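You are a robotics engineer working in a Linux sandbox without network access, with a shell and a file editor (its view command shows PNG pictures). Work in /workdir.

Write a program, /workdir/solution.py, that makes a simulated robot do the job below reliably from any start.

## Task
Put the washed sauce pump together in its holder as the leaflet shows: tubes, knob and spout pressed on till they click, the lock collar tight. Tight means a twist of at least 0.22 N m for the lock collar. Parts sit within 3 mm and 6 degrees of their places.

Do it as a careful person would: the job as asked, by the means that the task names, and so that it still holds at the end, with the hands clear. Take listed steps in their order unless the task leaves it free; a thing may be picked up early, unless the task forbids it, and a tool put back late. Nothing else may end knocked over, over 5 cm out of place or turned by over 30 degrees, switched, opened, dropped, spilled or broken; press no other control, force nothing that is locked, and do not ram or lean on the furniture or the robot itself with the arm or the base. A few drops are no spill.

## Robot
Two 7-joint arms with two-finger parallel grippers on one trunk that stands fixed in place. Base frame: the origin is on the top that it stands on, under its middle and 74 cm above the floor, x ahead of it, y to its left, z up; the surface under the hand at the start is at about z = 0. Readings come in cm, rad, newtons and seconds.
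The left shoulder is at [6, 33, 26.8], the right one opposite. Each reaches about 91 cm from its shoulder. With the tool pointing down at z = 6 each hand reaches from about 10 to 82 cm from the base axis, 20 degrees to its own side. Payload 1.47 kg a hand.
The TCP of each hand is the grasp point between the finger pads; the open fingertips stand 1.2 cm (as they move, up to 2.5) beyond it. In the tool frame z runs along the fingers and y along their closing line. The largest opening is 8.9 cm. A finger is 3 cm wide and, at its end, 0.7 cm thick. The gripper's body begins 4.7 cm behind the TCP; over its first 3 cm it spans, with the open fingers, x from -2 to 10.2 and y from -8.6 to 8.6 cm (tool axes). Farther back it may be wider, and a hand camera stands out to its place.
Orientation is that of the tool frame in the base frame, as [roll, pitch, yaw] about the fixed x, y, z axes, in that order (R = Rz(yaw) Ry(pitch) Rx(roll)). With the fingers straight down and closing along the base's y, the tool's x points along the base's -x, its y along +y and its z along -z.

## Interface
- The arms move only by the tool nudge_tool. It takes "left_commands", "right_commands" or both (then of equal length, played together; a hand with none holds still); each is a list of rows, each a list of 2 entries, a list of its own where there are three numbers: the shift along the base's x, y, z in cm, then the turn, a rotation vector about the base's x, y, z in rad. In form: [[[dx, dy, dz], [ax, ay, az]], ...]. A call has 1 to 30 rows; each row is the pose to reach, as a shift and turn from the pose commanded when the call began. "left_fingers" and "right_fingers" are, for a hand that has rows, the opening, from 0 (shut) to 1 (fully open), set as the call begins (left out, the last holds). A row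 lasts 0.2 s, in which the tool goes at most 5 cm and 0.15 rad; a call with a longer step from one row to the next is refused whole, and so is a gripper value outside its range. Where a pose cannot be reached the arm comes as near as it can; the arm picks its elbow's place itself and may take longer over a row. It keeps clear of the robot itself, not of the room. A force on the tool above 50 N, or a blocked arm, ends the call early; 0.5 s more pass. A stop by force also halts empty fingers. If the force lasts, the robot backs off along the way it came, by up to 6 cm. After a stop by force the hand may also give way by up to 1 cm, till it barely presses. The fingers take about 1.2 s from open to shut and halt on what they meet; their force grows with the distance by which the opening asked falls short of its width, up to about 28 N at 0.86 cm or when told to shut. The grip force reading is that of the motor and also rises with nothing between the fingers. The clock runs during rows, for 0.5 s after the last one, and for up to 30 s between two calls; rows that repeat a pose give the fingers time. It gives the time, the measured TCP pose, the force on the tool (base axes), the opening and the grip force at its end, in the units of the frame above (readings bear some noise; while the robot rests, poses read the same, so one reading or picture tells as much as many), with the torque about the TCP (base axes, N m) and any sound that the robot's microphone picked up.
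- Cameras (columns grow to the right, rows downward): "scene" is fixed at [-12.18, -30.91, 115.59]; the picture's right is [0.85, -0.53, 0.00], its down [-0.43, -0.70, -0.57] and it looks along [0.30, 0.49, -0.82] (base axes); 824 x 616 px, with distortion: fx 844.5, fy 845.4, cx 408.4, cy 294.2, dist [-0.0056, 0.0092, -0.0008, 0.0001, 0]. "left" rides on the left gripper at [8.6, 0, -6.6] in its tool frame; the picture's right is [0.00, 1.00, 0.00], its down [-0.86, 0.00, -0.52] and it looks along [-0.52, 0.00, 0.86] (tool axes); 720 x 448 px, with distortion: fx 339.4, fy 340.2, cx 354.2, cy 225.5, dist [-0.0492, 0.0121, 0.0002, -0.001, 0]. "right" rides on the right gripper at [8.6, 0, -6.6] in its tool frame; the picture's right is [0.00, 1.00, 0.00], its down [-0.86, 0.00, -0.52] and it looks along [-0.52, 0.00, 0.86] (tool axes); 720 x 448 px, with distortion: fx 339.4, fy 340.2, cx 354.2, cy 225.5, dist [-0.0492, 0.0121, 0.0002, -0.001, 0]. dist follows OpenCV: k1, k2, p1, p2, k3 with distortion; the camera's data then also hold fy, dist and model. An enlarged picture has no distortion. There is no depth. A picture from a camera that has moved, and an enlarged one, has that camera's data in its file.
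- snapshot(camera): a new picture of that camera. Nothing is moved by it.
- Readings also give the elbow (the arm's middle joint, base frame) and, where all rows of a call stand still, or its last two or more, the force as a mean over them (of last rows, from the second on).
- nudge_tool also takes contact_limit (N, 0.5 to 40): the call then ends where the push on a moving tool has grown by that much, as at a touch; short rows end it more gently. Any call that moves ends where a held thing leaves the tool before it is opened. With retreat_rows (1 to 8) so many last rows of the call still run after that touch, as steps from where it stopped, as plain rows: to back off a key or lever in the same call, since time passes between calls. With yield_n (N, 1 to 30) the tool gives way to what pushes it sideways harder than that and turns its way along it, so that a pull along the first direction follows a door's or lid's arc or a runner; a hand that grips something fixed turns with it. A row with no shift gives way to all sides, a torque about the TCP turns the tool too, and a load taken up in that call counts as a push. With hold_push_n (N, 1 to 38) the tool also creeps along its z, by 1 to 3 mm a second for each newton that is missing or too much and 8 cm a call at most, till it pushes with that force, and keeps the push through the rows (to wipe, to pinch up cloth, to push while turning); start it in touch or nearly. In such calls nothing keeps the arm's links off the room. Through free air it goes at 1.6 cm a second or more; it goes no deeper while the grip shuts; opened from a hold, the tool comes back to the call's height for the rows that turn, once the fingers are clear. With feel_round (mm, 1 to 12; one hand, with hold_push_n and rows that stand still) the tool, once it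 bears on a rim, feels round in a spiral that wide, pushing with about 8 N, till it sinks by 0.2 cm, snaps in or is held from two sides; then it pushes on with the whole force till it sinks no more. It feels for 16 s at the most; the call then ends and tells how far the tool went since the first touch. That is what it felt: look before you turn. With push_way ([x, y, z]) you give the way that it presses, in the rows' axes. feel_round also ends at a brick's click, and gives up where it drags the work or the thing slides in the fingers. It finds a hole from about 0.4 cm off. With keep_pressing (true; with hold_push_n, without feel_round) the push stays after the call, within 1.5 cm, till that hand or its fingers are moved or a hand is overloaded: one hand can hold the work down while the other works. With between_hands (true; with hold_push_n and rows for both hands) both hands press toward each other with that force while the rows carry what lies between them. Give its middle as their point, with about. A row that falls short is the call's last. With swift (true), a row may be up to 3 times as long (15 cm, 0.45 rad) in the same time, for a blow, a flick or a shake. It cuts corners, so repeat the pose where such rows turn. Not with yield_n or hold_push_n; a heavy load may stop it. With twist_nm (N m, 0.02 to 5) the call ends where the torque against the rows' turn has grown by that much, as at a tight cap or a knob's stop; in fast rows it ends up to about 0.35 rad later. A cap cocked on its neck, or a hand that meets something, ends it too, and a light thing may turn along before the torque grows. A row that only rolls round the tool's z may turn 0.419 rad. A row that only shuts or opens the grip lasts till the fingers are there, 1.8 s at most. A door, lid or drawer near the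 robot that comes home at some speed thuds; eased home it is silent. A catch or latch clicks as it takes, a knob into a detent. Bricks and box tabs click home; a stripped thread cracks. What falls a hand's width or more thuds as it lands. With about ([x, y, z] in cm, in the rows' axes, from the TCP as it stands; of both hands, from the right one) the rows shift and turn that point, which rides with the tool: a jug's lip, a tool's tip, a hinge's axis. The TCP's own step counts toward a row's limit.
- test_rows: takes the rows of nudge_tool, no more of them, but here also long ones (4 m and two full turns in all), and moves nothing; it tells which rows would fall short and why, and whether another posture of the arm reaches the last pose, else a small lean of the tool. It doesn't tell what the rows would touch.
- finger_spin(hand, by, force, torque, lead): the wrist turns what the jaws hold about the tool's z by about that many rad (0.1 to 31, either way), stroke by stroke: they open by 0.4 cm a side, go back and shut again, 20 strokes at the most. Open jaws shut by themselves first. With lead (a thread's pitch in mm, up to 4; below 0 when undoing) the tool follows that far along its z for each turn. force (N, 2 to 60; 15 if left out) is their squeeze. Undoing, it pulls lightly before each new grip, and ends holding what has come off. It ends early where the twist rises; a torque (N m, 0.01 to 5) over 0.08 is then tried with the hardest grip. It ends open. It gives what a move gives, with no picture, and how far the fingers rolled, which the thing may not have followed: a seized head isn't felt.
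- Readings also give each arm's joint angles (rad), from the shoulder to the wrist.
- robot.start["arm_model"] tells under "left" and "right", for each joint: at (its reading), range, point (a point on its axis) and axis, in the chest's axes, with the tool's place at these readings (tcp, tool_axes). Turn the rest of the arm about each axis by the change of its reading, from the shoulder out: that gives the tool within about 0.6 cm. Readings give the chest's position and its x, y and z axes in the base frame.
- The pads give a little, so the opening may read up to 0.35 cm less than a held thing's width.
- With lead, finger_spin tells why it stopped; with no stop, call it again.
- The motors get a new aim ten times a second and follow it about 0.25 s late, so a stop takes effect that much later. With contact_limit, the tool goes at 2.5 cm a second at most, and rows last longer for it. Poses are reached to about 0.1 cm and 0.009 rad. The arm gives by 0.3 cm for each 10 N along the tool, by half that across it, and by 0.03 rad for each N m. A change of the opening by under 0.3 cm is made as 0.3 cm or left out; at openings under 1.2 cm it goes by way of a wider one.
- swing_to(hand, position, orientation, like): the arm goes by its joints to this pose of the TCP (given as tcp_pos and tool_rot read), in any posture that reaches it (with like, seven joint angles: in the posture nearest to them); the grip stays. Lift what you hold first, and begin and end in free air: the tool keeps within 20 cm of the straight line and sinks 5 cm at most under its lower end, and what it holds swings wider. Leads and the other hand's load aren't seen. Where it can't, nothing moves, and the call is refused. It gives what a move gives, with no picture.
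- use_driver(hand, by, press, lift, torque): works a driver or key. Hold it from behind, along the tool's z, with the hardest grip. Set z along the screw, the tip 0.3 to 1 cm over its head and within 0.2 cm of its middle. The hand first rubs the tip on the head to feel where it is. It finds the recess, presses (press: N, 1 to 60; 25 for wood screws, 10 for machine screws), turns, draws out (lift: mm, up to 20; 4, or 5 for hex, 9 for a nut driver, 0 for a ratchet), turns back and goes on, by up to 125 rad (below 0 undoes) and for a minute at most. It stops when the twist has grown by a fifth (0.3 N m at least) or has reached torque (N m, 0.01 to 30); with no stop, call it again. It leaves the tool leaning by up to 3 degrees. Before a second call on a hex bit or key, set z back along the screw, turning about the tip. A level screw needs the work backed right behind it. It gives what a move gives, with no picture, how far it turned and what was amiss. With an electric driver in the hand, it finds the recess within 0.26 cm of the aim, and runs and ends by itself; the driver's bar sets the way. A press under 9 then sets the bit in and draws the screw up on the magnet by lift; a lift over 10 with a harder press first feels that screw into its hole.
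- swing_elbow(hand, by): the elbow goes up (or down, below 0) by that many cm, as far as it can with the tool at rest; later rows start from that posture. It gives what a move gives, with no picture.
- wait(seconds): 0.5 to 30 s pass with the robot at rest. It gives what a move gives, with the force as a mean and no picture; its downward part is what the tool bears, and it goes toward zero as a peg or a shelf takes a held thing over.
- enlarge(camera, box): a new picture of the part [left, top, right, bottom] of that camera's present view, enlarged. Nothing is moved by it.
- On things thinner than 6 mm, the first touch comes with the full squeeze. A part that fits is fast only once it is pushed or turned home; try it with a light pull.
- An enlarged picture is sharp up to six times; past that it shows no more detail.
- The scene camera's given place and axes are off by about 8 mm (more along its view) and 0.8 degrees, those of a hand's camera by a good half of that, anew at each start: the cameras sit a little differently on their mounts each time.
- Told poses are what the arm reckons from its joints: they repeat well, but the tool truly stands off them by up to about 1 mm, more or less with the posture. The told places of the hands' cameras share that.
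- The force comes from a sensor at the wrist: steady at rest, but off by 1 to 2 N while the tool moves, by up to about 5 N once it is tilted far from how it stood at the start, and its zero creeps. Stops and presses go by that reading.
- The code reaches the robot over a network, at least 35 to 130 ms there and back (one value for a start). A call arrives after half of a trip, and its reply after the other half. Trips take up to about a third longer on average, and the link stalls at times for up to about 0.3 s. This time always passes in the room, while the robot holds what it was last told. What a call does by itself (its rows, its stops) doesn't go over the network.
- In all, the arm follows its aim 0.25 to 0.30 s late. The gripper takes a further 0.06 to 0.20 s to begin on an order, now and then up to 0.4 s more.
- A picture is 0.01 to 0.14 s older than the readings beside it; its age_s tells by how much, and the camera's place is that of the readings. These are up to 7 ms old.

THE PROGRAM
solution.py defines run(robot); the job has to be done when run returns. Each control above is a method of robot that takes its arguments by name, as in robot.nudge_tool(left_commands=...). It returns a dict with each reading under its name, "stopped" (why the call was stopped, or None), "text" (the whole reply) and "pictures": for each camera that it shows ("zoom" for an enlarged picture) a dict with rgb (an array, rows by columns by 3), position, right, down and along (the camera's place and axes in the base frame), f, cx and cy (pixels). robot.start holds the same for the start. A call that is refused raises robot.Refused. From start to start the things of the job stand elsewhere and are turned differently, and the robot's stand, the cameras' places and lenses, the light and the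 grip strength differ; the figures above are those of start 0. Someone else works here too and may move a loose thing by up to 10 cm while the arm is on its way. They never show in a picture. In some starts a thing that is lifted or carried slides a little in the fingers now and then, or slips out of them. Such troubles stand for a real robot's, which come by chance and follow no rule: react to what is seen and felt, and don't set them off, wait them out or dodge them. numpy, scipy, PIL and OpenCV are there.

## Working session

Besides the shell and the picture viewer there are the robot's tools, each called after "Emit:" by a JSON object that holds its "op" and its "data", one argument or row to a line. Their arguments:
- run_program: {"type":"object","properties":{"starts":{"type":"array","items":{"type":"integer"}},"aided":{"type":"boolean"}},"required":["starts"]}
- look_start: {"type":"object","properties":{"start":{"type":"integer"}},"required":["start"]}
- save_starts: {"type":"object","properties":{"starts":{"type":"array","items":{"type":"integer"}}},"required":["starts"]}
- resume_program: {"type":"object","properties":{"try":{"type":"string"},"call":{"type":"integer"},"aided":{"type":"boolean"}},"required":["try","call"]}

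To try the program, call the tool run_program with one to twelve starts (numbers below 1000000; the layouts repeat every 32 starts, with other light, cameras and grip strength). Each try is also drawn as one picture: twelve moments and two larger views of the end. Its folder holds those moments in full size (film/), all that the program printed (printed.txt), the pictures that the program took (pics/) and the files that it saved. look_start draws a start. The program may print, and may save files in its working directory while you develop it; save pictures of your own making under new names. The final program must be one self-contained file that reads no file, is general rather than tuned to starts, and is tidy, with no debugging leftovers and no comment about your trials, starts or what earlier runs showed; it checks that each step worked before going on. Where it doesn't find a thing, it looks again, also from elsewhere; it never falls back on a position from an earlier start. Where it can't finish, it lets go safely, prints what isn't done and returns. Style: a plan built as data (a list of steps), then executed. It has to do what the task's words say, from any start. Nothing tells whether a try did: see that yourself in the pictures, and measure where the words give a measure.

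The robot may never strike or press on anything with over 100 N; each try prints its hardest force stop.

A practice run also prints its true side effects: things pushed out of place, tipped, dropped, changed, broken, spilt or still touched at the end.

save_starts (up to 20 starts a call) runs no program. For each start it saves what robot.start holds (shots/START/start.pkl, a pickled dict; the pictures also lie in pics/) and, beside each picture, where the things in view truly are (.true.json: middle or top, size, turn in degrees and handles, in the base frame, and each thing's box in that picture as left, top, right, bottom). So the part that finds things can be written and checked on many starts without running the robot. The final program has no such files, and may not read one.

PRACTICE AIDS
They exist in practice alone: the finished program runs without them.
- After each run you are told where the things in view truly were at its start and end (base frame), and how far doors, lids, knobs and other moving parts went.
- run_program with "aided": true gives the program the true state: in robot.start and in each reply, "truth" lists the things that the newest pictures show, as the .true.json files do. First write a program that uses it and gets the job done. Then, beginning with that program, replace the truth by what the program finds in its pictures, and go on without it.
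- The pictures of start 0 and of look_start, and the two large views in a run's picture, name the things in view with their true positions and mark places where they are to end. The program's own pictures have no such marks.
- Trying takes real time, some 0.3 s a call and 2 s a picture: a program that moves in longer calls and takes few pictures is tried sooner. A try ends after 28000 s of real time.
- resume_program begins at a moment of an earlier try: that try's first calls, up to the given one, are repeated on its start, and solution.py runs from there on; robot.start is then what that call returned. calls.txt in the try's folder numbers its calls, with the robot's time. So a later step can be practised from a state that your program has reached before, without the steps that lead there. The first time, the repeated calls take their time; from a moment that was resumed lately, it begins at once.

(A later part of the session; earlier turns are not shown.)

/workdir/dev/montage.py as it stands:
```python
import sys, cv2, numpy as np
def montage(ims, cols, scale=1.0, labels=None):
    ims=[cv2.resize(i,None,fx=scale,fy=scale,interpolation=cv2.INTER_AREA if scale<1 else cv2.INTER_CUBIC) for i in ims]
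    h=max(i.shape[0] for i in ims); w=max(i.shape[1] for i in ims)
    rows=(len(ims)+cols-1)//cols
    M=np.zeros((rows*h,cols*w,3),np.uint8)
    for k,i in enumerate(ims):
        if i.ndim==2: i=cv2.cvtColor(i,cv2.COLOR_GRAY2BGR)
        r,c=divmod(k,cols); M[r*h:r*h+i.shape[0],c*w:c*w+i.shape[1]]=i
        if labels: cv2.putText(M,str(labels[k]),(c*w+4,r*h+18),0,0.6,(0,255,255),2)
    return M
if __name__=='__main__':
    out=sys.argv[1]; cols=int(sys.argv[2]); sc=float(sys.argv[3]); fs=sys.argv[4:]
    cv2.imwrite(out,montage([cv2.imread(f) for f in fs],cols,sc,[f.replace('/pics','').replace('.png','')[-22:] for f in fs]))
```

```bash
cd /workdir && ls runs/009_start0 runs/008_start0 runs/007_start0 runs/007_start0/pics | head -120; cat shots/0/pics/000_scene.true.json | head -c 2500
```

```text
runs/007_start0:
calls.txt
film
film.png
pics
pics.pkl
printed.txt
solution.py

runs/007_start0/pics:
000_left.json
000_left.png
000_right.json
000_right.png
000_scene.json
000_scene.png
006_left.json
006_left.png
013_left.json
013_left.png
019_left.json
019_left.png
020_zoom.json
020_zoom.png
026_left.json
026_left.png
031_left.json
031_left.png
038_left.json
038_left.png
043_left.json
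043_left.png
044_zoom.json
044_zoom.png
049_left.json
049_left.png
054_left.json
054_left.png
061_left.json
061_left.png
066_left.json
066_left.png
067_zoom.json
067_zoom.png
072_left.json
072_left.png
086_left.json
086_left.png
092_left.json
092_left.png
097_left.json
097_left.png
102_left.json
102_left.png

runs/008_start0:
calls.txt
film
film.png
pics
pics.pkl
printed.txt
solution.py

runs/009_start0:
calls.txt
film
film.png
pics
pics.pkl
printed.txt
solution.py
{"time_s": 0.0, "things": [{"name": "valve ball", "centre": [22.4, 33.7, 0.7], "size": [1.3, 1.3, 1.3], "yaw": 94.0, "tilt": 0, "foot_top_z": [0.0, 1.3], "box": [371, 335, 380, 342]}, {"name": "valve ball", "centre": [42.6, 39.8, 0.7], "size": [1.3, 1.3, 1.3], "yaw": 24.0, "tilt": 0, "foot_top_z": [0.0, 1.3], "box": [455, 255, 462, 262]}, {"name": "return spring", "centre": [45.6, 34.1, 2.3], "size": [2.5, 2.5, 4.5], "yaw": 35.0, "tilt": 0, "foot_top_z": [0.0, 4.5], "box": [485, 255, 501, 282]}, {"name": "plunger", "centre": [33.8, 58.1, 5.8], "size": [2.9, 2.9, 10.0], "yaw": 161.0, "tilt": 0, "foot_top_z": [0.8, 10.8], "box": [350, 170, 367, 217]}, {"name": "pump cover", "centre": [28.1, 3.6, 0.4], "size": [12.0, 5.6, 0.8], "yaw": -93.0, "tilt": 0, "foot_top_z": [0.0, 0.8], "box": [478, 427, 557, 514]}, {"name": "portion ring", "centre": [9.1, 11.2, 0.6], "size": [2.6, 2.6, 1.2], "yaw": 72.0, "tilt": 0, "foot_top_z": [0.0, 1.2], "box": [368, 485, 387, 505]}, {"name": "portion ring", "centre": [22.5, 17.2, 0.6], "size": [2.6, 2.6, 1.2], "yaw": -104.0, "tilt": 0, "foot_top_z": [0.0, 1.2], "box": [424, 408, 441, 426]}, {"name": "outlet tube", "centre": [44.5, 47.5, 6.8], "size": [2.8, 2.8, 12.0], "yaw": -90.0, "tilt": 0, "foot_top_z": [0.8, 12.8], "box": [434, 175, 450, 230]}, {"name": "lock collar", "centre": [43.2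, 18.9, 0.9], "size": [4.7, 4.7, 1.7], "yaw": -96.0, "tilt": 0, "foot_top_z": [0.0, 1.7], "box": [521, 330, 552, 360]}, {"name": "red knob", "centre": [28.8, 15.5, 1.5], "size": [3.8, 3.8, 2.9], "yaw": -171.0, "tilt": 0, "foot_top_z": [0.0, 2.9], "box": [461, 388, 487, 414]}, {"name": "swivel spout", "centre": [45.6, 3.6, 1.6], "size": [8.4, 2.8, 3.1], "yaw": 8.0, "tilt": 0, "foot_top_z": [0.0, 3.1], "box": [588, 398, 618, 431]}, {"name": "brass rinse nozzle", "centre": [40.0, -11.5, 1.8], "size": [1.5, 1.5, 2.3], "yaw": -90.0, "tilt": 0, "foot_top_z": [0.6, 2.9]}, {"name": "grey wash jet", "centre": [35.0, -11.5, 1.8], "size": [1.8, 1.8, 2.4], "yaw": -90.0, "tilt": 0, "foot_top_z": [0.6, 3.0], "box": [617, 518, 633, 534]}, {"name": "grey wash jet", "centre": [45.0, -11.5, 1.8], "size": [1.8, 1.8, 2.4], "yaw": -90.0, "tilt": 0, "foot_top_z": [0.6, 3.0]}, {"name": "brass rinse nozzle", "centre": [30.0, -11.5, 1.8], "size": [1.5, 1.5, 2.3], "yaw": -90.0, "tilt": 0, "foot_top_z": [0.6, 2.9], "box": [590, 539, 602, 552]}, {"name": "valve foot", "centre": [30.0, 31.5, 2.3], "size": [10.0, 5.0, 3.7], "yaw": -90.0, "tilt": 0, "foot_top_z": [0.4, 4.1], "b
```

```bash
cd /workdir && tail -30 runs/008_start0/printed.txt | cut -c1-260; echo ------; cat runs/009_start0/printed.txt | cut -c1-260 | head -50; tail -5 runs/008_start0/calls.txt | cut -c1-200; wc -l runs/00[789]*/calls.txt
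```

```text
t143.0 left p[45.63, 34.06, 6.07] r[3.142, 0.003, 3.14] F[0.0, 0.3, -0.1] M[-0.07, 0.01, -0.01] w2.52 g27.7  {'hardest press of base, trunk or arm so far': '58 N', 'stops so far': '3, the hardest at 58 N'}
t144.2 left p[45.64, 34.09, 11.08] r[3.142, 0.003, 3.14] F[0.3, 0.4, -0.3] M[-0.07, 0.04, -0.01] w2.52 g28.6  {'hardest press of base, trunk or arm so far': '58 N', 'stops so far': '3, the hardest at 58 N'}
   TRUTH [('return spring', [45.6, 34.1, 7.3], 35.0, 0)]
t148.4 left p[29.97, 33.48, 25.98] r[3.14, -0.002, -1.57] F[-0.1, 0.4, -0.4] M[-0.08, -0.01, 0.0] w2.52 g28.0  {'hardest press of base, trunk or arm so far': '58 N', 'stops so far': '3, the hardest at 58 N'}
t149.4 left p[30.03, 33.53, 21.82] r[-3.142, 0.002, -1.569] F[0.2, 0.2, -0.1] M[-0.04, 0.02, 0.0] w2.52 g27.7  {'hardest press of base, trunk or arm so far': '58 N', 'stops so far': '3, the hardest at 58 N'}
   TRUTH [('return spring', [30.0, 33.5, 18.0], 126.0, 0)]
t150.3 left p[30.02, 33.45, 18.75] r[-3.142, 0.002, -1.571] F[0.4, 0.4, -0.1] M[-0.06, 0.05, 0.01] w2.52 g27.7  {'hardest press of base, trunk or arm so far': '58 N', 'stops so far': '3, the hardest at 58 N'}
t151.1 left p[29.97, 33.52, 18.75] r[-3.142, 0.002, -1.571] F[0.5, 0.0, -0.1] M[-0.03, 0.07, -0.01] w2.52 g27.8  {'hardest press of base, trunk or arm so far': '58 N', 'stops so far': '3, the hardest at 58 N'}
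t153.2 left p[29.99, 33.53, 15.18] r[-3.142, 0.002, -1.571] F[0.5, 0.2, 0.1] M[-0.03, 0.06, 0.0] w2.52 g27.6  {'hardest press of base, trunk or arm so far': '58 N', 'stops so far': '3, the hardest at 58 N'}
t154.4 left p[29.99, 33.53, 15.17] r[-3.142, 0.002, -1.571] F[0.5, 0.2, 0.2] M[-0.04, 0.06, 0.0] w3.53 g0.1  {'hardest press of base, trunk or arm so far': '58 N', 'stops so far': '3, the hardest at 58 N'}
t155.4 left p[29.97, 33.57, 22.2] r[-3.138, 0.002, -1.569] F[0.6, 0.6, -0.1] M[-0.1, 0.07, -0.01] w3.53 g0.1  {'hardest press of base, trunk or arm so far': '58 N', 'stops so far': '3, the hardest at 58 N'}
   TRUTH [('return spring', [30.0, 33.5, 6.4], 129.0, 0)]
== pick plunger
t159.7 left p[33.84, 57.95, 26.03] r[3.14, -0.002, 3.14] F[0.4, 0.4, -0.4] M[-0.07, 0.05, -0.01] w3.53 g0.0  {'hardest press of base, trunk or arm so far': '58 N', 'stops so far': '3, the hardest at 58 N'}
t161.0 left p[33.75, 58.12, 15.76] r[3.14, -0.003, -3.141] F[0.5, 0.7, -0.1] M[-0.1, 0.06, -0.01] w3.04 g0.0  {'hardest press of base, trunk or arm so far': '58 N', 'stops so far': '3, the hardest at 58 N'}
   TRUTH [('plunger', [33.8, 58.1, 5.8], 161.0, 0)]
t163.7 left p[33.83, 58.14, 10.78] r[3.14, -0.003, -3.141] F[0.5, 0.4, -0.1] M[-0.07, 0.07, 0.0] w3.04 g0.1  {'hardest press of base, trunk or arm so far': '58 N', 'stops so far': '3, the hardest at 58 N'}
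t165.8 left p[33.82, 58.14, 10.78] r[3.14, -0.002, -3.141] F[0.5, 0.3, 0.0] M[-0.08, 0.08, 0.0] w1.01 g28.0  {'hardest press of base, trunk or arm so far': '58 N', 'stops so far': '3, the hardest at 58 N'}
t167.0 left p[33.83, 58.2, 15.85] r[3.14, -0.002, -3.141] F[0.4, 0.1, -1.0] M[-0.02, 0.05, 0.0] w1.01 g28.4  {'hardest press of base, trunk or arm so far': '58 N', 'stops so far': '3, the hardest at 58 N'}
   TRUTH [('plunger', [33.8, 58.2, 10.9], 161.0, 0)]
t170.9 left p[29.98, 33.5, 25.87] r[-3.141, 0.002, -1.571] F[0.7, 0.4, -0.9] M[-0.06, 0.11, 0.0] w1.01 g27.4  {'hardest press of base, trunk or arm so far': '58 N', 'stops so far': '3, the hardest at 58 N'}
t171.7 left p[29.98, 33.5, 25.87] r[3.141, 0.0, -1.574] F[0.7, 0.4, -0.6] M[-0.06, 0.1, 0.0] w1.01 g27.4  {'hardest press of base, trunk or arm so far': '58 N', 'stops so far': '3, the hardest at 58 N'}
   TRUTH [('plunger', [30.0, 33.5, 20.9], -109.0, 0)]
t172.6 left p[30.03, 33.51, 22.75] r[3.141, 0.0, -1.574] F[0.3, 0.2, -0.5] M[-0.04, 0.05, 0.0] w1.01 g28.2  {'hardest press of base, trunk or arm so far': '58 N', 'stops so far': '3, the hardest at 58 N'}
t173.4 left p[30.0, 33.51, 22.73] r[3.142, 0.0, -1.566] F[0.3, 0.0, -0.4] M[-0.01, 0.03, 0.0] w1.01 g28.1  {'hardest press of base, trunk or arm so far': '58 N', 'stops so far': '3, the hardest at 58 N'}
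t176.0 left p[30.02, 33.51, 18.58] r[3.142, 0.0, -1.566] F[0.2, 0.1, 0.9] M[-0.01, 0.04, 0.0] w1.01 g27.8 stopped in row 9 (left hand): the force on the tool changed by as much as was asked; the commanded pose now lies on the row's line, as far along as the to
   TRUTH [('plunger', [30.0, 33.5, 13.6], -109.0, 0)]
t177.2 left p[30.02, 33.51, 18.58] r[3.142, 0.0, -1.566] F[0.2, 0.1, 0.4] M[-0.01, 0.03, 0.0] w2.96 g0.1  {'hardest press of base, trunk or arm so far': '58 N', 'stops so far': '3, the hardest at 58 N'}
t178.3 left p[29.96, 33.48, 25.62] r[-3.138, -0.002, -1.565] F[0.4, 0.4, 0.3] M[-0.07, 0.05, 0.0] w2.96 g0.0  {'hardest press of base, trunk or arm so far': '58 N', 'stops so far': '3, the hardest at 58 N'}
   TRUTH [('plunger', [30.0, 33.5, 13.6], -109.0, 0)]
------
== pick cover
t185.8 left p[28.05, 2.62, 25.95] r[3.14, -0.002, -1.63] F[0.4, 0.7, 0.1] M[-0.09, 0.07, 0.0] w3.0 g0.0  
t187.3 left p[28.1, 2.6, 7.4] r[3.136, 0.003, -1.622] F[0.7, 0.1, 0.3] M[-0.02, 0.08, 0.0] w7.6 g0.1  
   TRUTH [('pump cover', [28.1, 3.6, 0.4], -93.0, 0)]
t190.8 left p[28.02, 2.53, 2.33] r[-3.138, -0.002, -1.62] F[0.2, 0.2, 0.2] M[-0.04, 0.02, 0.0] w7.6 g0.0  
t192.7 left p[28.01, 2.55, 2.37] r[-3.136, -0.002, -1.62] F[0.1, 0.3, -0.1] M[-0.05, 0.0, 0.01] w5.61 g27.8  
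t193.9 left p[28.0, 2.57, 7.36] r[-3.136, -0.003, -1.62] F[0.7, 0.1, 0.0] M[-0.04, 0.08, -0.01] w5.61 g27.1  
   TRUTH [('pump cover', [28.1, 3.7, 5.4], -93.0, 0)]
t197.4 left p[30.0, 30.57, 25.95] r[3.141, 0.0, -1.573] F[0.5, -0.3, -0.1] M[0.02, 0.06, 0.0] w5.61 g27.1  
t198.1 left p[30.01, 30.53, 24.3] r[3.141, -0.002, -1.573] F[0.4, 0.4, -0.2] M[-0.06, 0.06, 0.0] w5.61 g27.3  
   TRUTH [('pump cover', [30.0, 31.7, 22.4], -90.0, 0)]
t199.1 left p[29.96, 30.51, 21.26] r[3.141, -0.002, -1.573] F[0.1, 0.2, -0.3] M[-0.05, 0.02, 0.0] w5.61 g27.5  
t199.8 left p[29.98, 30.58, 21.24] r[3.141, -0.002, -1.564] F[0.1, 0.1, -0.5] M[-0.03, 0.01, 0.0] w5.61 g27.0  
t202.1 left p[30.03, 30.52, 17.1] r[-3.138, 0.007, -1.564] F[0.5, 0.2, -0.5] M[-0.04, 0.06, 0.0] w5.61 g27.4  
   TRUTH [('pump cover', [30.0, 31.7, 15.2], -90.0, 0)]
t204.0 left p[29.97, 30.49, 14.88] r[-3.138, 0.005, -1.564] F[0.4, -1.1, -0.7] M[-0.05, 0.02, 0.0] w5.61 g27.8 stopped in row 6 (left hand): the force on the tool changed by as much 
   TRUTH [('pump cover', [30.0, 31.6, 13.0], -90.0, 0)]
t205.2 left p[30.01, 30.57, 14.9] r[-3.138, 0.005, -1.566] F[0.3, -0.1, 0.3] M[0.01, 0.04, 0.0] w7.03 g0.0  
t206.4 left p[30.0, 30.58, 24.91] r[-3.135, 0.005, -1.566] F[0.6, 0.1, 0.1] M[-0.02, 0.08, 0.0] w7.03 g0.1  
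   TRUTH [('pump cover', [30.0, 31.5, 10.7], -89.0, 11)]
== pick collar
t209.9 left p[43.24, 18.86, 25.97] r[3.133, -0.003, -3.14] F[0.5, 0.3, -0.2] M[-0.06, 0.07, 0.0] w7.03 g0.1  
t211.6 left p[43.13, 18.92, 7.92] r[-3.136, 0.003, -3.14] F[0.3, 0.4, 0.1] M[-0.07, 0.03, 0.0] w6.64 g0.0  
   TRUTH [('lock collar', [43.2, 18.9, 0.9], -96.0, 0)]
t214.3 left p[43.21, 18.96, 2.81] r[-3.141, -0.003, -3.14] F[0.2, 0.5, -0.2] M[-0.08, 0.03, 0.0] w6.64 g0.0  
t216.2 left p[43.23, 18.96, 2.84] r[-3.14, -0.002, 3.14] F[0.6, 0.7, 0.0] M[-0.11, 0.05, 0.01] w4.68 g27.2  
t217.4 left p[43.17, 18.94, 7.92] r[-3.142, -0.004, 3.14] F[0.6, 0.5, -0.7] M[-0.07, 0.09, 0.0] w4.68 g27.0  
   TRUTH [('lock collar', [43.1, 18.9, 5.9], -96.0, 0)]
t220.1 left p[30.08, 33.57, 26.0] r[3.136, 0.002, -3.142] F[0.4, 0.6, -0.7] M[-0.08, 0.05, 0.0] w4.68 g27.3  
t220.9 left p[29.94, 33.49, 24.77] r[-3.135, 0.004, -3.142] F[0.8, -0.1, -0.8] M[0.01, 0.12, 0.01] w4.68 g27.2  
   TRUTH [('lock collar', [29.9, 33.5, 22.8], -96.0, 0)]
t221.8 left p[30.02, 33.55, 21.75] r[-3.14, -0.004, -3.142] F[0.5, 0.3, -0.8] M[-0.04, 0.07, 0.0] w4.68 g27.1  
t222.6 left p[30.0, 33.53, 21.85] r[3.135, 0.002, 3.14] F[0.6, 0.2, -0.5] M[-0.03, 0.08, 0.0] w4.68 g27.5  
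t226.6 left p[30.06, 33.53, 14.04] r[3.137, 0.002, 3.14] F[0.5, 0.1, -0.4] M[-0.02, 0.06, 0.01] w4.68 g27.3 stopped in row 12 (left hand): the force on the tool changed by as muc 
   TRUTH [('lock collar', [30.0, 33.6, 12.0], -96.0, 2)]
t: 244.9
left_tcp_pos: [29.79, 33.58, 13.8]
left_tool_rot: [3.14, -0.002, 2.892]
left_force: [0.6, 0.0, 0.3]
left_mean force: [0.5, -0.04, 0.22]
left_wrist_torque: [0.0, 0.07, 0.0]
left_grip_width: 0.0
left_grip_force: 20.9
left_joint angles: [1.115, -1.428, -1.023, 2.834, -1.007, 1.593, -2.538]
left_elbow: [-2.6, 60.7, 33.69]
right_tcp_pos: [35.05, -24.97, 31.96]
right_tool_rot: [3.142, 0.0, 3.14]
right_force: [-0.2, 0.0, -0.1]
right_mean force: [-0.26, -0.02, -0.05]
right_wrist_torque: [-0.01, -0.04, 0.0]
152 176.1 s snapshot
153 177.2 s nudge_tool
154 178.3 s nudge_tool
155 178.4 s snapshot
156 178.4 s enlarge
  86 runs/007_start0/calls.txt
 156 runs/008_start0/calls.txt
 195 runs/009_start0/calls.txt
 437 total
```

```bash
cd /workdir && python - <<'E'
import json,glob,pickle
for s in range(32):
    d={}
    for c in ('scene','left','right'):
        for t in json.load(open(f'shots/{s}/pics/000_{c}.true.json'))['things']:
            d[(t['name'],tuple(t['centre']))]=t
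    print(s,' | '.join(f"{t['name'].split()[-1]} {t['centre'][0]:.0f},{t['centre'][1]:.0f},{t['centre'][2]:.1f}"+(f" t{t['tilt']}" if t['tilt']>2 else '') for t in sorted(d.values(),key=lambda t:t['name'].split()[-1]) if t['name'].split()[-1] not in('nozzle','jet','tube')))
E
```

```text
0 ball 22,34,0.7 | ball 43,40,0.7 | collar 43,19,0.9 | cover 28,4,0.4 | foot 30,32,2.3 | knob 29,16,1.5 | plunger 34,58,5.8 | ring 9,11,0.6 | ring 22,17,0.6 | spout 46,4,1.6 | spring 46,34,2.3
1 ball 26,52,1.7 | ball 43,58,1.5 | barrel 27,62,2.8 t85 | collar 33,4,0.9 | cover 18,40,0.4 | knob 33,23,1.5 | plunger 16,58,5.0 | ring 25,19,0.6 | ring 19,18,0.6 | spout 46,43,1.6 | spring 11,60,2.3
2 ball 41,40,0.7 | ball 33,37,0.7 | barrel 20,32,2.8 t85 | collar 14,13,0.9 | cover 42,8,1.4 t18 | foot 25,6,2.3 | knob 23,-5,1.5 | leaflet 56,6,13.3 | plunger 27,-14,5.0 | ring 31,-4,0.6 | ring 41,-4,0.6 | spout 15,-15,1.6 | spring 33,11,2.3
3 ball 55,58,0.7 | ball 31,57,1.5 | barrel 42,59,2.5 t97 | collar 20,34,0.9 | cover 40,35,1.6 | knob 34,11,1.5 | plunger 16,59,5.0 | ring 16,10,0.6 | spout 25,12,1.6 | spring 29,19,2.3
4 ball 33,57,1.5 t133 | barrel 22,68,2.1 t87 | collar 43,14,0.9 | cover 42,33,1.5 t10 | knob 15,40,1.5 | plunger 37,56,5.8 | ring 44,46,0.6 | ring 21,37,0.6 | spring 17,56,2.3
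5 ball 58,29,0.7 | ball 12,-4,0.7 | barrel 16,23,2.1 t87 | collar 14,-10,0.9 | cover 46,6,1.6 | foot 30,2,2.3 | knob 26,-14,1.5 | leaflet 61,2,13.3 | plunger 32,19,5.8 | ring 13,-27,0.6 | ring 46,-12,0.6 | spout 36,-19,1.6 | spring 37,10,1.2 t90
6 ball 46,40,0.7 | ball 18,42,0.7 | barrel 33,54,2.9 t87 | collar 31,17,0.9 | cover 42,22,1.1 t7 | foot 30,32,2.3 | knob 22,16,1.5 | plunger 17,35,5.0 | ring 26,9,0.6 | ring 36,34,0.6 | spout 40,11,1.6 | spring 16,61,2.3
7 ball 40,11,0.7 | barrel 40,26,2.8 t86 | collar 25,-10,0.9 | cover 41,-2,1.5 t12 | foot 30,2,2.3 | knob 35,-14,1.5 | leaflet 61,2,13.3 | plunger 14,9,5.0 | ring 31,-33,0.6 | ring 16,2,0.6 | spout 44,-22,1.6 | spring 46,34,2.3
8 ball 23,25,0.7 | ball 17,43,0.7 | barrel 39,56,2.9 t87 | collar 19,18,0.9 | cover 37,19,1.4 t21 | foot 30,32,2.3 | knob 24,3,1.5 | plunger 31,48,5.8 | ring 38,21,0.6 | ring 20,31,0.6 | spout 32,2,1.6 | spring 52,62,2.3
9 ball 46,39,0.7 | ball 18,28,0.7 | barrel 22,35,2.0 t87 | collar 10,14,0.9 | cover 41,27,1.6 | knob 28,12,1.5 | plunger 38,38,5.0 | ring 39,17,0.6 | ring 24,26,0.6 | spout 33,3,1.6 | spring 18,52,2.3
10 ball 40,22,1.5 | ball 44,-8,0.7 | barrel 22,4,2.1 t87 | collar 28,-28,0.9 | cover 35,12,1.1 t4 | foot 30,2,2.3 | knob 25,-14,1.5 | leaflet 61,2,13.3 | plunger 38,-0,5.0 | ring 43,-23,0.6 | ring 18,-14,0.6 | spout 34,-15,1.6 | spring 24,21,3.1
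11 ball 22,4,0.7 | ball 40,9,0.7 | barrel 17,25,2.1 t87 | collar 22,-28,0.9 | cover 28,28,1.2 t3 | foot 30,2,2.3 | knob 20,9,1.5 | leaflet 59,1,13.3 | plunger 24,-11,5.0 | ring 38,-28,0.6 | ring 40,-18,0.6 | spout 51,-26,1.6 | spring 48,33,2.3
12 ball 19,15,0.7 | ball 21,4,0.7 | barrel 49,29,2.1 t87 | collar 5,-13,0.9 | cover 13,8,0.4 | foot 30,2,2.3 | knob 20,-10,1.5 | leaflet 60,1,13.3 | plunger 16,19,1.0 t96 | ring 41,-10,0.6 | ring 38,-33,0.6 | spout 31,-18,1.6 | spring 35,20,3.1
13 ball 3,11,0.7 | ball 43,-7,0.7 | barrel 14,13,2.1 t87 | collar 18,-3,0.9 | cover 54,34,0.4 | foot 30,2,2.3 | knob 42,-13,1.5 | leaflet 61,2,13.3 | plunger 31,29,5.8 | ring 24,10,0.6 | ring 47,10,0.6 | spout 42,-23,1.6 | spring 34,-6,2.4 t11
14 ball 38,26,0.7 | ball 25,63,0.7 | barrel 33,43,2.6 t81 | collar 40,18,0.9 | cover 26,12,0.4 | knob 16,44,1.5 | plunger 24,37,1.0 t96 | ring 44,39,0.6 | ring 19,17,0.6 | spout 39,8,1.6 | spring 29,54,3.1
15 ball 38,66,0.7 | ball 13,54,0.7 | barrel 36,33,2.0 t87 | collar 24,13,0.9 | cover 47,37,1.3 t20 | foot 30,32,2.3 | knob 19,-3,1.5 | leaflet 61,32,13.3 | plunger 25,37,1.0 t96 | ring 11,10,0.6 | ring 36,19,0.6 | spout 41,8,1.6 | spring 17,28,2.3
16 ball 44,9,0.7 | ball 9,22,0.7 | barrel 32,33,2.1 t87 | collar 40,-14,0.9 | cover 29,14,1.2 t9 | foot 30,2,2.3 | knob 13,-11,1.5 | leaflet 61,2,13.3 | leaflet 61,-70,13.3 | plunger 20,-9,5.0 | ring 13,-6,0.6 | ring 35,-24,0.6 | spout 40,2,1.6 | spring 40,36,2.3
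17 ball 30,35,0.7 | ball 17,-3,0.7 | barrel 32,13,2.4 t95 | collar 30,-24,0.9 | cover 14,6,0.4 | foot 30,2,2.3 | knob 40,3,1.5 | leaflet 60,3,13.3 | plunger 24,-1,5.0 | ring 28,-10,0.6 | ring 12,-12,0.6 | spout 10,-4,1.6 | spring 40,34,2.3
18 ball 36,35,0.7 | ball 24,2,0.7 | barrel 34,27,2.8 t87 | collar 16,12,0.9 | cover 38,6,1.1 t15 | foot 30,2,2.3 | knob 12,-6,1.5 | leaflet 60,3,13.3 | plunger 15,1,5.0 | ring 25,-9,0.6 | ring 40,-24,0.6 | spout 42,-11,1.6 | spring 24,27,3.1
19 ball 33,-9,0.7 | ball 25,20,1.5 | barrel 31,36,2.1 t87 | collar 25,-22,0.9 | cover 43,1,1.6 | knob 19,-8,1.5 | leaflet 60,1,13.3 | plunger 54,28,5.0 | ring 16,14,0.6 | ring 20,-16,0.6 | spout 42,-19,1.6 | spring 19,1,2.3
20 ball 45,-8,0.7 | barrel 39,35,2.1 t87 | collar 30,-32,0.9 | cover 39,-15,1.4 t11 | knob 37,-30,1.5 | leaflet 62,1,13.3 | plunger 38,-7,5.0 | ring 34,-15,0.6 | ring 40,-18,0.6 | spout 19,4,1.6 | spring 39,12,2.3
21 ball 8,10,0.7 | ball 16,-0,0.7 | barrel 41,40,2.1 t87 | collar 10,-11,0.9 | cover 39,12,1.6 | foot 25,6,2.3 | knob 41,-10,1.5 | leaflet 56,6,13.3 | plunger 33,26,5.8 | ring 12,5,0.6 | ring 35,-10,0.6 | spout 24,-14,1.6 | spring 26,27,3.1
22 ball 32,12,0.7 | ball 29,23,1.5 | barrel 32,38,2.1 t87 | collar 5,20,0.9 | cover 23,-11,0.4 | foot 25,6,2.3 | knob 12,7,1.5 | leaflet 55,7,13.3 | plunger 38,-8,5.0 | ring 33,6,0.6 | ring 42,6,0.6 | spout 9,-2,1.6 | spring 15,21,1.2 t90
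23 ball 11,51,0.7 | ball 39,34,0.7 | barrel 34,39,2.0 t87 | collar 19,40,0.9 | cover 22,51,1.1 t14 | knob 35,14,1.5 | leaflet 59,18,13.3 | plunger 26,19,5.0 | ring 29,41,0.6 | ring 17,25,0.6 | spout 31,3,1.6 | spring 29,65,2.3
24 ball 44,35,0.7 | ball 39,20,1.5 | barrel 42,3,2.8 t96 | collar 33,-17,0.9 | cover 15,10,0.4 | foot 30,2,2.3 | knob 39,-27,1.5 | leaflet 60,1,13.3 | plunger 34,-10,5.0 | ring 44,10,0.6 | ring 46,-17,0.6 | spout 17,-6,1.6 | spring 24,34,2.3
25 ball 53,28,0.7 | ball 30,25,1.5 | barrel 38,10,2.0 t87 | collar 21,-20,0.9 | cover 34,-14,0.4 | foot 30,2,2.3 | knob 20,-11,1.5 | leaflet 61,1,13.3 | plunger 40,10,4.3 t47 | ring 17,-2,0.6 | ring 45,-11,0.6 | spout 17,4,1.6 | spring 43,3,2.6
26 ball 30,18,1.5 | ball 40,22,1.5 | barrel 15,12,2.1 t87 | collar 24,-29,0.9 | cover 42,8,1.3 t19 | foot 30,2,2.3 | knob 35,-24,1.5 | leaflet 61,2,13.3 | plunger 13,-3,5.0 | ring 23,8,0.6 | ring 25,-18,0.6 | spout 34,-15,1.6 | spring 34,23,3.1
27 ball 27,50,1.5 | ball 38,50,1.5 | barrel 15,46,2.1 t87 | collar 44,15,0.9 | cover 29,15,0.4 | knob 18,16,1.5 | plunger 31,51,5.8 | ring 7,12,0.6 | ring 28,4,0.6 | spout 34,-1,1.6 | spring 27,65,2.3
28 ball 38,3,0.7 | ball 36,18,1.5 | barrel 17,20,2.1 t87 | collar 47,-19,0.9 | cover 16,6,0.4 | foot 30,2,2.3 | knob 34,-33,1.5 | leaflet 61,2,13.3 | plunger 31,-10,5.0 | ring 19,-12,0.6 | ring 48,10,0.6 | spout 41,-11,1.6 | spring 22,34,2.3
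29 ball 19,40,0.7 | ball 39,52,1.5 | barrel 17,56,2.0 t87 | collar 47,31,0.9 | cover 35,16,1.6 t15 | foot 30,32,2.3 | leaflet 62,33,13.3 | plunger 34,51,5.8 | ring 34,14,0.6 | ring 26,7,0.6 | spout 33,40,1.6 | spring 48,39,2.3
30 ball 32,20,1.5 | ball 28,17,1.5 | barrel 24,26,2.8 t86 | collar 18,-10,0.9 | cover 16,7,0.4 | foot 30,2,2.3 | knob 39,-23,1.5 | leaflet 60,2,13.3 | plunger 24,15,5.8 | ring 38,3,0.6 | ring 14,-21,0.6 | spout 41,-9,1.6 | spring 31,28,3.1
31 ball 38,9,0.7 | ball 50,-4,0.7 | barrel 29,23,2.9 t87 | collar 15,-6,0.9 | cover 42,1,1.6 | foot 30,2,2.3 | knob 23,8,1.5 | leaflet 61,2,13.3 | plunger 40,7,2.4 t78 | ring 11,1,0.6 | ring 41,-15,0.6 | spout 32,-11,1.6 | spring 42,26,3.1
```

View /workdir/runs/009_start0/film.png

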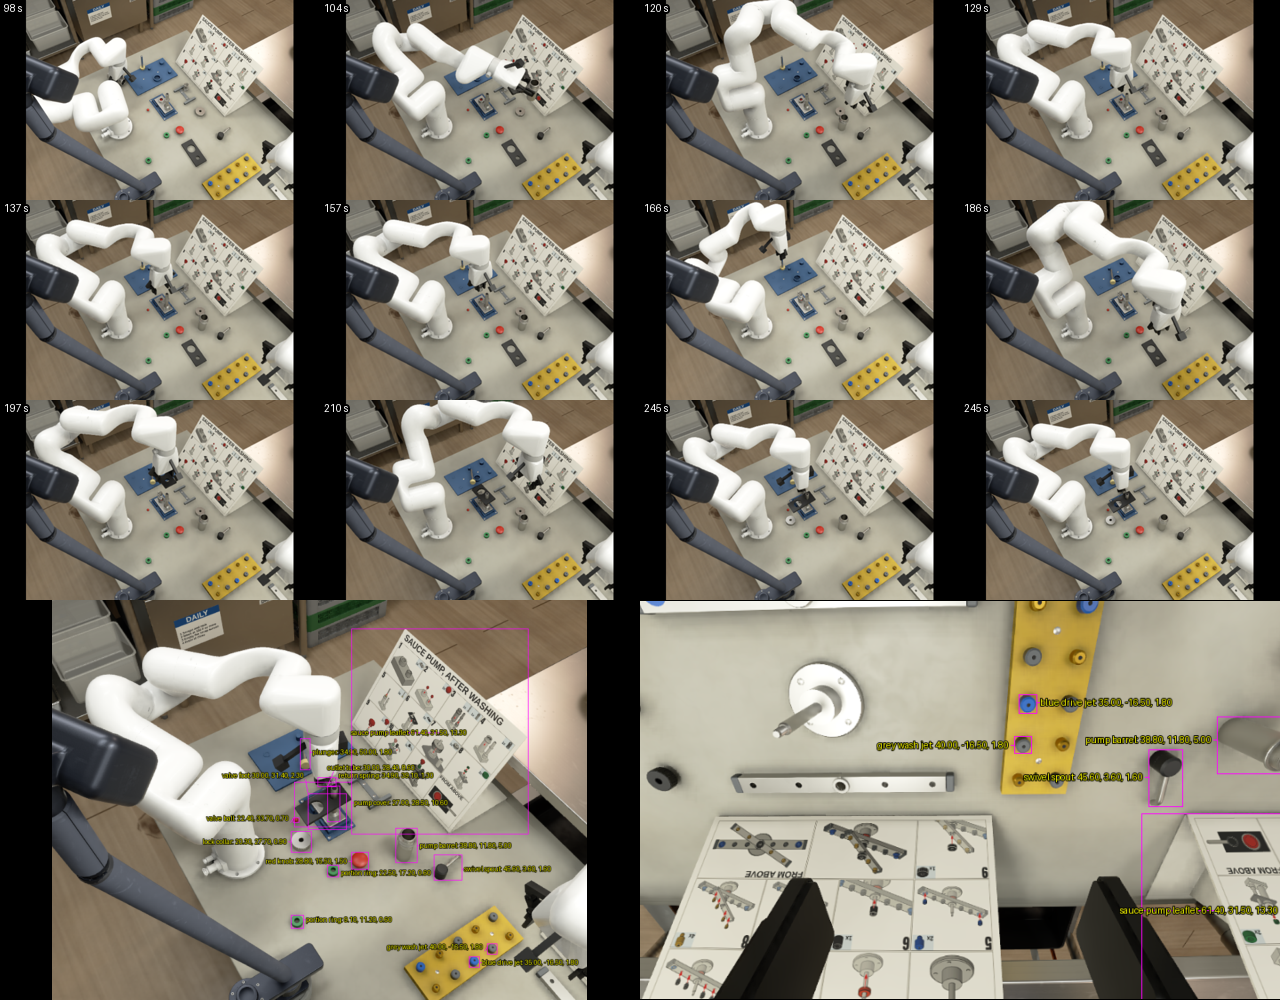

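```bash
cd /workdir && tail -22 runs/009_start0/printed.txt | cut -c1-400; head -60 runs/008_start0/printed.txt | cut -c1-150; ls runs/009_start0/pics
```

```text
left_wrist_torque: [0.0, 0.07, 0.0]
left_grip_width: 0.0
left_grip_force: 20.9
left_joint angles: [1.115, -1.428, -1.023, 2.834, -1.007, 1.593, -2.538]
left_elbow: [-2.6, 60.7, 33.69]
right_tcp_pos: [35.05, -24.97, 31.96]
right_tool_rot: [3.142, 0.0, 3.14]
right_force: [-0.2, 0.0, -0.1]
right_mean force: [-0.26, -0.02, -0.05]
right_wrist_torque: [-0.01, -0.04, 0.0]
right_grip_width: 8.88
right_grip_force: 0.1
right_joint angles: [0.565, -0.627, -0.215, 2.32, -0.126, 1.44, -2.733]
right_elbow: [-4.4, -40.89, 53.6]
chest position: [-0.01, 0.01, 26.79]
chest axes: [[1.0, 0.0, 0.0], [0.0, 1.0, 0.0], [0.0, 0.0, 1.0]]
heard: thud
stops so far: 2, the hardest at 55 N
fingers rolled: 0.524
strokes: 1
stopped: the grip shut on nothing
   TRUTH [('lock collar', [20.3, 27.7, 0.9], 80.0, 0)]
t104.3 left p[39.53, 13.03, 29.92] r[3.133, -1.346, -1.044] F[0.7, -0.2, -1.9] M[-0.05, 0.0, -0.08] w3.57 g28.1  
t106.1 left p[39.13, 12.02, 13.11] r[3.033, -1.276, -0.951] F[1.1, 3.4, -3.0] M[-0.14, 0.02, -0.2] w3.57 g27.6 stopped in row 6 (left hand): the force
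   TRUTH [('pump barrel', [39.7, 10.9, 12.1], 114.0, 5)]
[ 1.737 -1.22  -2.051  3.014 -0.55  -0.527 -1.23 ]
t107.7 left p[38.99, 11.44, 13.27] r[3.086, -1.295, -1.014] F[0.4, 0.2, -1.2] M[0.02, 0.04, -0.09] w3.57 g27.6 stopped in row 5 (left hand): the arm w
t108.9 left p[39.06, 11.53, 13.18] r[3.072, -1.288, -1.0] F[0.3, -0.2, -0.1] M[0.0, 0.01, -0.05] w6.01 g0.1  {'the left wrist leant on something, up t
t109.9 left p[36.55, 15.7, 16.21] r[3.075, -1.287, -1.002] F[0.3, -0.3, 0.0] M[0.01, 0.01, -0.03] w6.01 g0.1  {'hardest press of base, trunk or arm so
   TRUTH [('pump barrel', [42.9, 11.8, 5.0], 157.0, 0)]
== pick barrel
t113.5 left p[42.95, 11.84, 26.04] r[3.14, -0.003, -1.566] F[0.0, -0.2, -0.1] M[0.01, 0.01, 0.0] w6.01 g0.0  {'hardest press of base, trunk or arm so 
t114.9 left p[42.83, 11.79, 15.43] r[-3.142, -0.004, -1.572] F[0.0, 0.0, 0.1] M[-0.01, 0.0, 0.0] w5.61 g0.1  {'hardest press of base, trunk or arm so 
   TRUTH [('pump barrel', [42.9, 11.8, 5.0], 157.0, 0)]
t117.5 left p[42.93, 11.79, 10.41] r[-3.137, 0.002, -1.573] F[0.0, 0.0, -0.1] M[-0.01, 0.0, 0.0] w5.61 g0.1  {'hardest press of base, trunk or arm so 
t119.4 left p[42.96, 11.79, 10.43] r[-3.137, 0.002, -1.573] F[-0.2, 0.0, 0.2] M[0.01, -0.01, 0.0] w3.57 g27.5  {'hardest press of base, trunk or arm s
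t120.6 left p[42.92, 11.88, 15.47] r[-3.137, 0.002, -1.573] F[0.4, -0.1, -1.4] M[0.01, 0.06, -0.01] w3.57 g27.0  {'hardest press of base, trunk or arm
   TRUTH [('pump barrel', [42.9, 11.9, 10.0], 157.0, 1)]
t123.3 left p[29.99, 33.42, 25.94] r[-3.138, 0.004, -1.571] F[0.2, 0.1, -1.6] M[-0.04, 0.02, -0.01] w3.57 g27.7  {'hardest press of base, trunk or arm
t124.5 left p[30.05, 33.51, 17.82] r[3.138, -0.005, -1.571] F[0.1, 0.3, -1.0] M[-0.04, 0.01, -0.01] w3.57 g27.9  {'hardest press of base, trunk or arm
   TRUTH [('pump barrel', [30.0, 33.5, 12.4], 157.0, 1)]
t125.4 left p[29.97, 33.49, 14.88] r[-3.14, 0.002, -1.571] F[0.3, 0.7, -1.3] M[-0.11, 0.05, 0.0] w3.57 g27.2  {'hardest press of base, trunk or arm so
t126.2 left p[29.96, 33.5, 14.78] r[3.141, 0.003, -1.571] F[0.2, 0.3, -1.5] M[-0.05, 0.04, 0.0] w3.57 g27.4  {'hardest press of base, trunk or arm so 
t127.8 left p[29.99, 33.52, 14.07] r[3.141, 0.003, -1.571] F[0.1, 0.5, 0.5] M[-0.05, 0.06, -0.01] w3.57 g27.2 stopped in row 5 (left hand): the force 
   TRUTH [('pump barrel', [30.0, 33.5, 8.6], 157.0, 1)]
t129.5 left p[30.05, 33.51, 12.96] r[3.13, -0.002, -1.569] F[-0.7, 0.4, 1.2] M[-0.01, 0.04, 0.01] w3.57 g27.0 stopped in row 6 (left hand): the force 
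   TRUTH [('pump barrel', [30.0, 33.5, 7.6], 158.0, 1)]
t130.8 left p[30.07, 33.52, 13.26] r[3.129, 0.002, -1.569] F[0.4, -0.1, -7.2] M[0.09, 0.05, -0.01] w3.57 g27.3  {'hardest press of base, trunk or arm 
t132.6 left p[30.06, 33.51, 13.25] r[3.129, 0.002, -1.569] F[0.0, 0.3, -0.3] M[-0.05, -0.01, 0.0] w6.01 g0.0  {'hardest press of base, trunk or arm so
t133.8 left p[30.14, 33.53, 20.48] r[3.13, -0.005, -1.567] F[0.4, 0.2, -0.4] M[-0.04, 0.06, 0.0] w6.01 g0.1  {'hardest press of base, trunk or arm so 
   TRUTH [('pump barrel', [30.0, 33.6, 7.6], 158.0, 1)]
== pick spring
t137.6 left p[45.61, 34.11, 25.99] r[-3.139, 0.004, 3.136] F[0.1, 0.6, 0.0] M[-0.09, 0.02, 0.0] w6.01 g0.0  {'hardest press of base, trunk or arm so f
t139.0 left p[45.54, 34.1, 10.88] r[3.138, -0.005, -3.138] F[0.3, 0.4, -0.4] M[-0.07, 0.04, 0.0] w4.51 g0.1  {'hardest press of base, trunk or arm so 
   TRUTH [('return spring', [45.6, 34.1, 2.3], 35.0, 0)]
t141.6 left p[45.63, 34.05, 6.06] r[3.14, -0.003, -3.138] F[0.1, 0.0, -0.4] M[-0.01, 0.01, 0.01] w4.51 g0.1  {'hardest press of base, trunk or arm so 
t143.0 left p[45.63, 34.06, 6.07] r[3.142, 0.003, 3.14] F[0.0, 0.3, -0.1] M[-0.07, 0.01, -0.01] w2.52 g27.7  {'hardest press of base, trunk or arm so 
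t144.2 left p[45.64, 34.09, 11.08] r[3.142, 0.003, 3.14] F[0.3, 0.4, -0.3] M[-0.07, 0.04, -0.01] w2.52 g28.6  {'hardest press of base, trunk or arm so
   TRUTH [('return spring', [45.6, 34.1, 7.3], 35.0, 0)]
t148.4 left p[29.97, 33.48, 25.98] r[3.14, -0.002, -1.57] F[-0.1, 0.4, -0.4] M[-0.08, -0.01, 0.0] w2.52 g28.0  {'hardest press of base, trunk or arm s
t149.4 left p[30.03, 33.53, 21.82] r[-3.142, 0.002, -1.569] F[0.2, 0.2, -0.1] M[-0.04, 0.02, 0.0] w2.52 g27.7  {'hardest press of base, trunk or arm s
   TRUTH [('return spring', [30.0, 33.5, 18.0], 126.0, 0)]
t150.3 left p[30.02, 33.45, 18.75] r[-3.142, 0.002, -1.571] F[0.4, 0.4, -0.1] M[-0.06, 0.05, 0.01] w2.52 g27.7  {'hardest press of base, trunk or arm 
t151.1 left p[29.97, 33.52, 18.75] r[-3.142, 0.002, -1.571] F[0.5, 0.0, -0.1] M[-0.03, 0.07, -0.01] w2.52 g27.8  {'hardest press of base, trunk or arm
t153.2 left p[29.99, 33.53, 15.18] r[-3.142, 0.002, -1.571] F[0.5, 0.2, 0.1] M[-0.03, 0.06, 0.0] w2.52 g27.6  {'hardest press of base, trunk or arm so
t154.4 left p[29.99, 33.53, 15.17] r[-3.142, 0.002, -1.571] F[0.5, 0.2, 0.2] M[-0.04, 0.06, 0.0] w3.53 g0.1  {'hardest press of base, trunk or arm so 
t155.4 left p[29.97, 33.57, 22.2] r[-3.138, 0.002, -1.569] F[0.6, 0.6, -0.1] M[-0.1, 0.07, -0.01] w3.53 g0.1  {'hardest press of base, trunk or arm so
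   TRUTH [('return spring', [30.0, 33.5, 6.4], 129.0, 0)]
== pick plunger
t159.7 left p[33.84, 57.95, 26.03] r[3.14, -0.002, 3.14] F[0.4, 0.4, -0.4] M[-0.07, 0.05, -0.01] w3.53 g0.0  {'hardest press of base, trunk or arm so 
t161.0 left p[33.75, 58.12, 15.76] r[3.14, -0.003, -3.141] F[0.5, 0.7, -0.1] M[-0.1, 0.06, -0.01] w3.04 g0.0  {'hardest press of base, trunk or arm so
   TRUTH [('plunger', [33.8, 58.1, 5.8], 161.0, 0)]
t163.7 left p[33.83, 58.14, 10.78] r[3.14, -0.003, -3.141] F[0.5, 0.4, -0.1] M[-0.07, 0.07, 0.0] w3.04 g0.1  {'hardest press of base, trunk or arm so 
t165.8 left p[33.82, 58.14, 10.78] r[3.14, -0.002, -3.141] F[0.5, 0.3, 0.0] M[-0.08, 0.08, 0.0] w1.01 g28.0  {'hardest press of base, trunk or arm so 
t167.0 left p[33.83, 58.2, 15.85] r[3.14, -0.002, -3.141] F[0.4, 0.1, -1.0] M[-0.02, 0.05, 0.0] w1.01 g28.4  {'hardest press of base, trunk or arm so 
   TRUTH [('plunger', [33.8, 58.2, 10.9], 161.0, 0)]
t170.9 left p[29.98, 33.5, 25.87] r[-3.141, 0.002, -1.571] F[0.7, 0.4, -0.9] M[-0.06, 0.11, 0.0] w1.01 g27.4  {'hardest press of base, trunk or arm so
t171.7 left p[29.98, 33.5, 25.87] r[3.141, 0.0, -1.574] F[0.7, 0.4, -0.6] M[-0.06, 0.1, 0.0] w1.01 g27.4  {'hardest press of base, trunk or arm so far
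   TRUTH [('plunger', [30.0, 33.5, 20.9], -109.0, 0)]
t172.6 left p[30.03, 33.51, 22.75] r[3.141, 0.0, -1.574] F[0.3, 0.2, -0.5] M[-0.04, 0.05, 0.0] w1.01 g28.2  {'hardest press of base, trunk or arm so f
t173.4 left p[30.0, 33.51, 22.73] r[3.142, 0.0, -1.566] F[0.3, 0.0, -0.4] M[-0.01, 0.03, 0.0] w1.01 g28.1  {'hardest press of base, trunk or arm so fa
t176.0 left p[30.02, 33.51, 18.58] r[3.142, 0.0, -1.566] F[0.2, 0.1, 0.9] M[-0.01, 0.04, 0.0] w1.01 g27.8 stopped in row 9 (left hand): the force on t
186_left.json
186_left.png
190_left.json
190_left.png
195_left.json
195_left.png
196_zoom.json
196_zoom.png
200_left.json
200_left.png
202_left.json
202_left.png
205_left.json
205_left.png
210_left.json
210_left.png
214_left.json
214_left.png
218_left.json
218_left.png
219_zoom.json
219_zoom.png
224_left.json
224_left.png
227_left.json
227_left.png
```

```bash
cd /workdir && python dev/montage.py dev/m0.png 3 0.75 shots/{1,2,8,12,20,25,28,29,31}/pics/000_left.png && python dev/montage.py dev/m1.png 3 0.75 shots/{1,2,8,12,20,25,28,29,31}/pics/000_right.png; python - <<'E'
import pickle
P=pickle.load(open('/workdir/runs/006_start0/pics.pkl','rb'))
print([(i,p['tag']) for i,p in enumerate(P)])
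print({k:(v if k!='rgb' else v.shape) for k,v in P[0].items()})
E
```

```text
[(0, 'spin'), (1, 'spin'), (2, 'spin'), (3, 'spin'), (4, 'spin'), (5, 'spin'), (6, 'spin'), (7, 'cal'), (8, 'cal'), (9, 'cal'), (10, 'cal'), (11, 'foot'), (12, 'footz'), (13, 'foot'), (14, 'footz'), (15, 'foot'), (16, 'footz'), (17, 'foot'), (18, 'footz'), (19, 'tube'), (20, 'tubez'), (21, 'plunger'), (22, 'plungerz'), (23, 'barrel'), (24, 'barrelz'), (25, 'barrel'), (26, 'barrelz'), (27, 'spring'), (28, 'springz'), (29, 'collar'), (30, 'collarz'), (31, 'knob'), (32, 'knobz'), (33, 'spout'), (34, 'spoutz'), (35, 'spout'), (36, 'spoutz'), (37, 'cover'), (38, 'coverz'), (39, 'ring'), (40, 'ringz'), (41, 'mast'), (42, 'mastz'), (43, 'rack'), (44, 'rackz'), (45, 'rest'), (46, 'restz')]
{'position': array([27.25, 38.03, 30.67]), 'right': array([-1.3e-03,  1.0e+00,  4.0e-04]), 'down': array([0.8575, 0.0009, 0.5146]), 'along': array([ 0.5146,  0.001 , -0.8575]), 'f': 339.4, 'cx': 354.2, 'cy': 225.5, 'fy': 340.2, 'dist': array([-0.0492,  0.0121,  0.0002, -0.001 ,  0.    ]), 'model': 'radial', 'age_s': 0.032, 'rgb': (448, 720, 3), 'hand': 'left', 'tag': 'spin', 'T': array([[-9.99996732e-01,  1.59383794e-03, -1.99905189e-03,
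         3.60000000e+01],
       [ 1.59264973e-03,  9.99998554e-01,  5.95838107e-04,
         3.80300000e+01],
       [ 1.99999867e-03,  5.92652370e-04, -9.99997824e-01,
         2.40800000e+01],
       [ 0.00000000e+00,  0.00000000e+00,  0.00000000e+00,
         1.00000000e+00]])}
```

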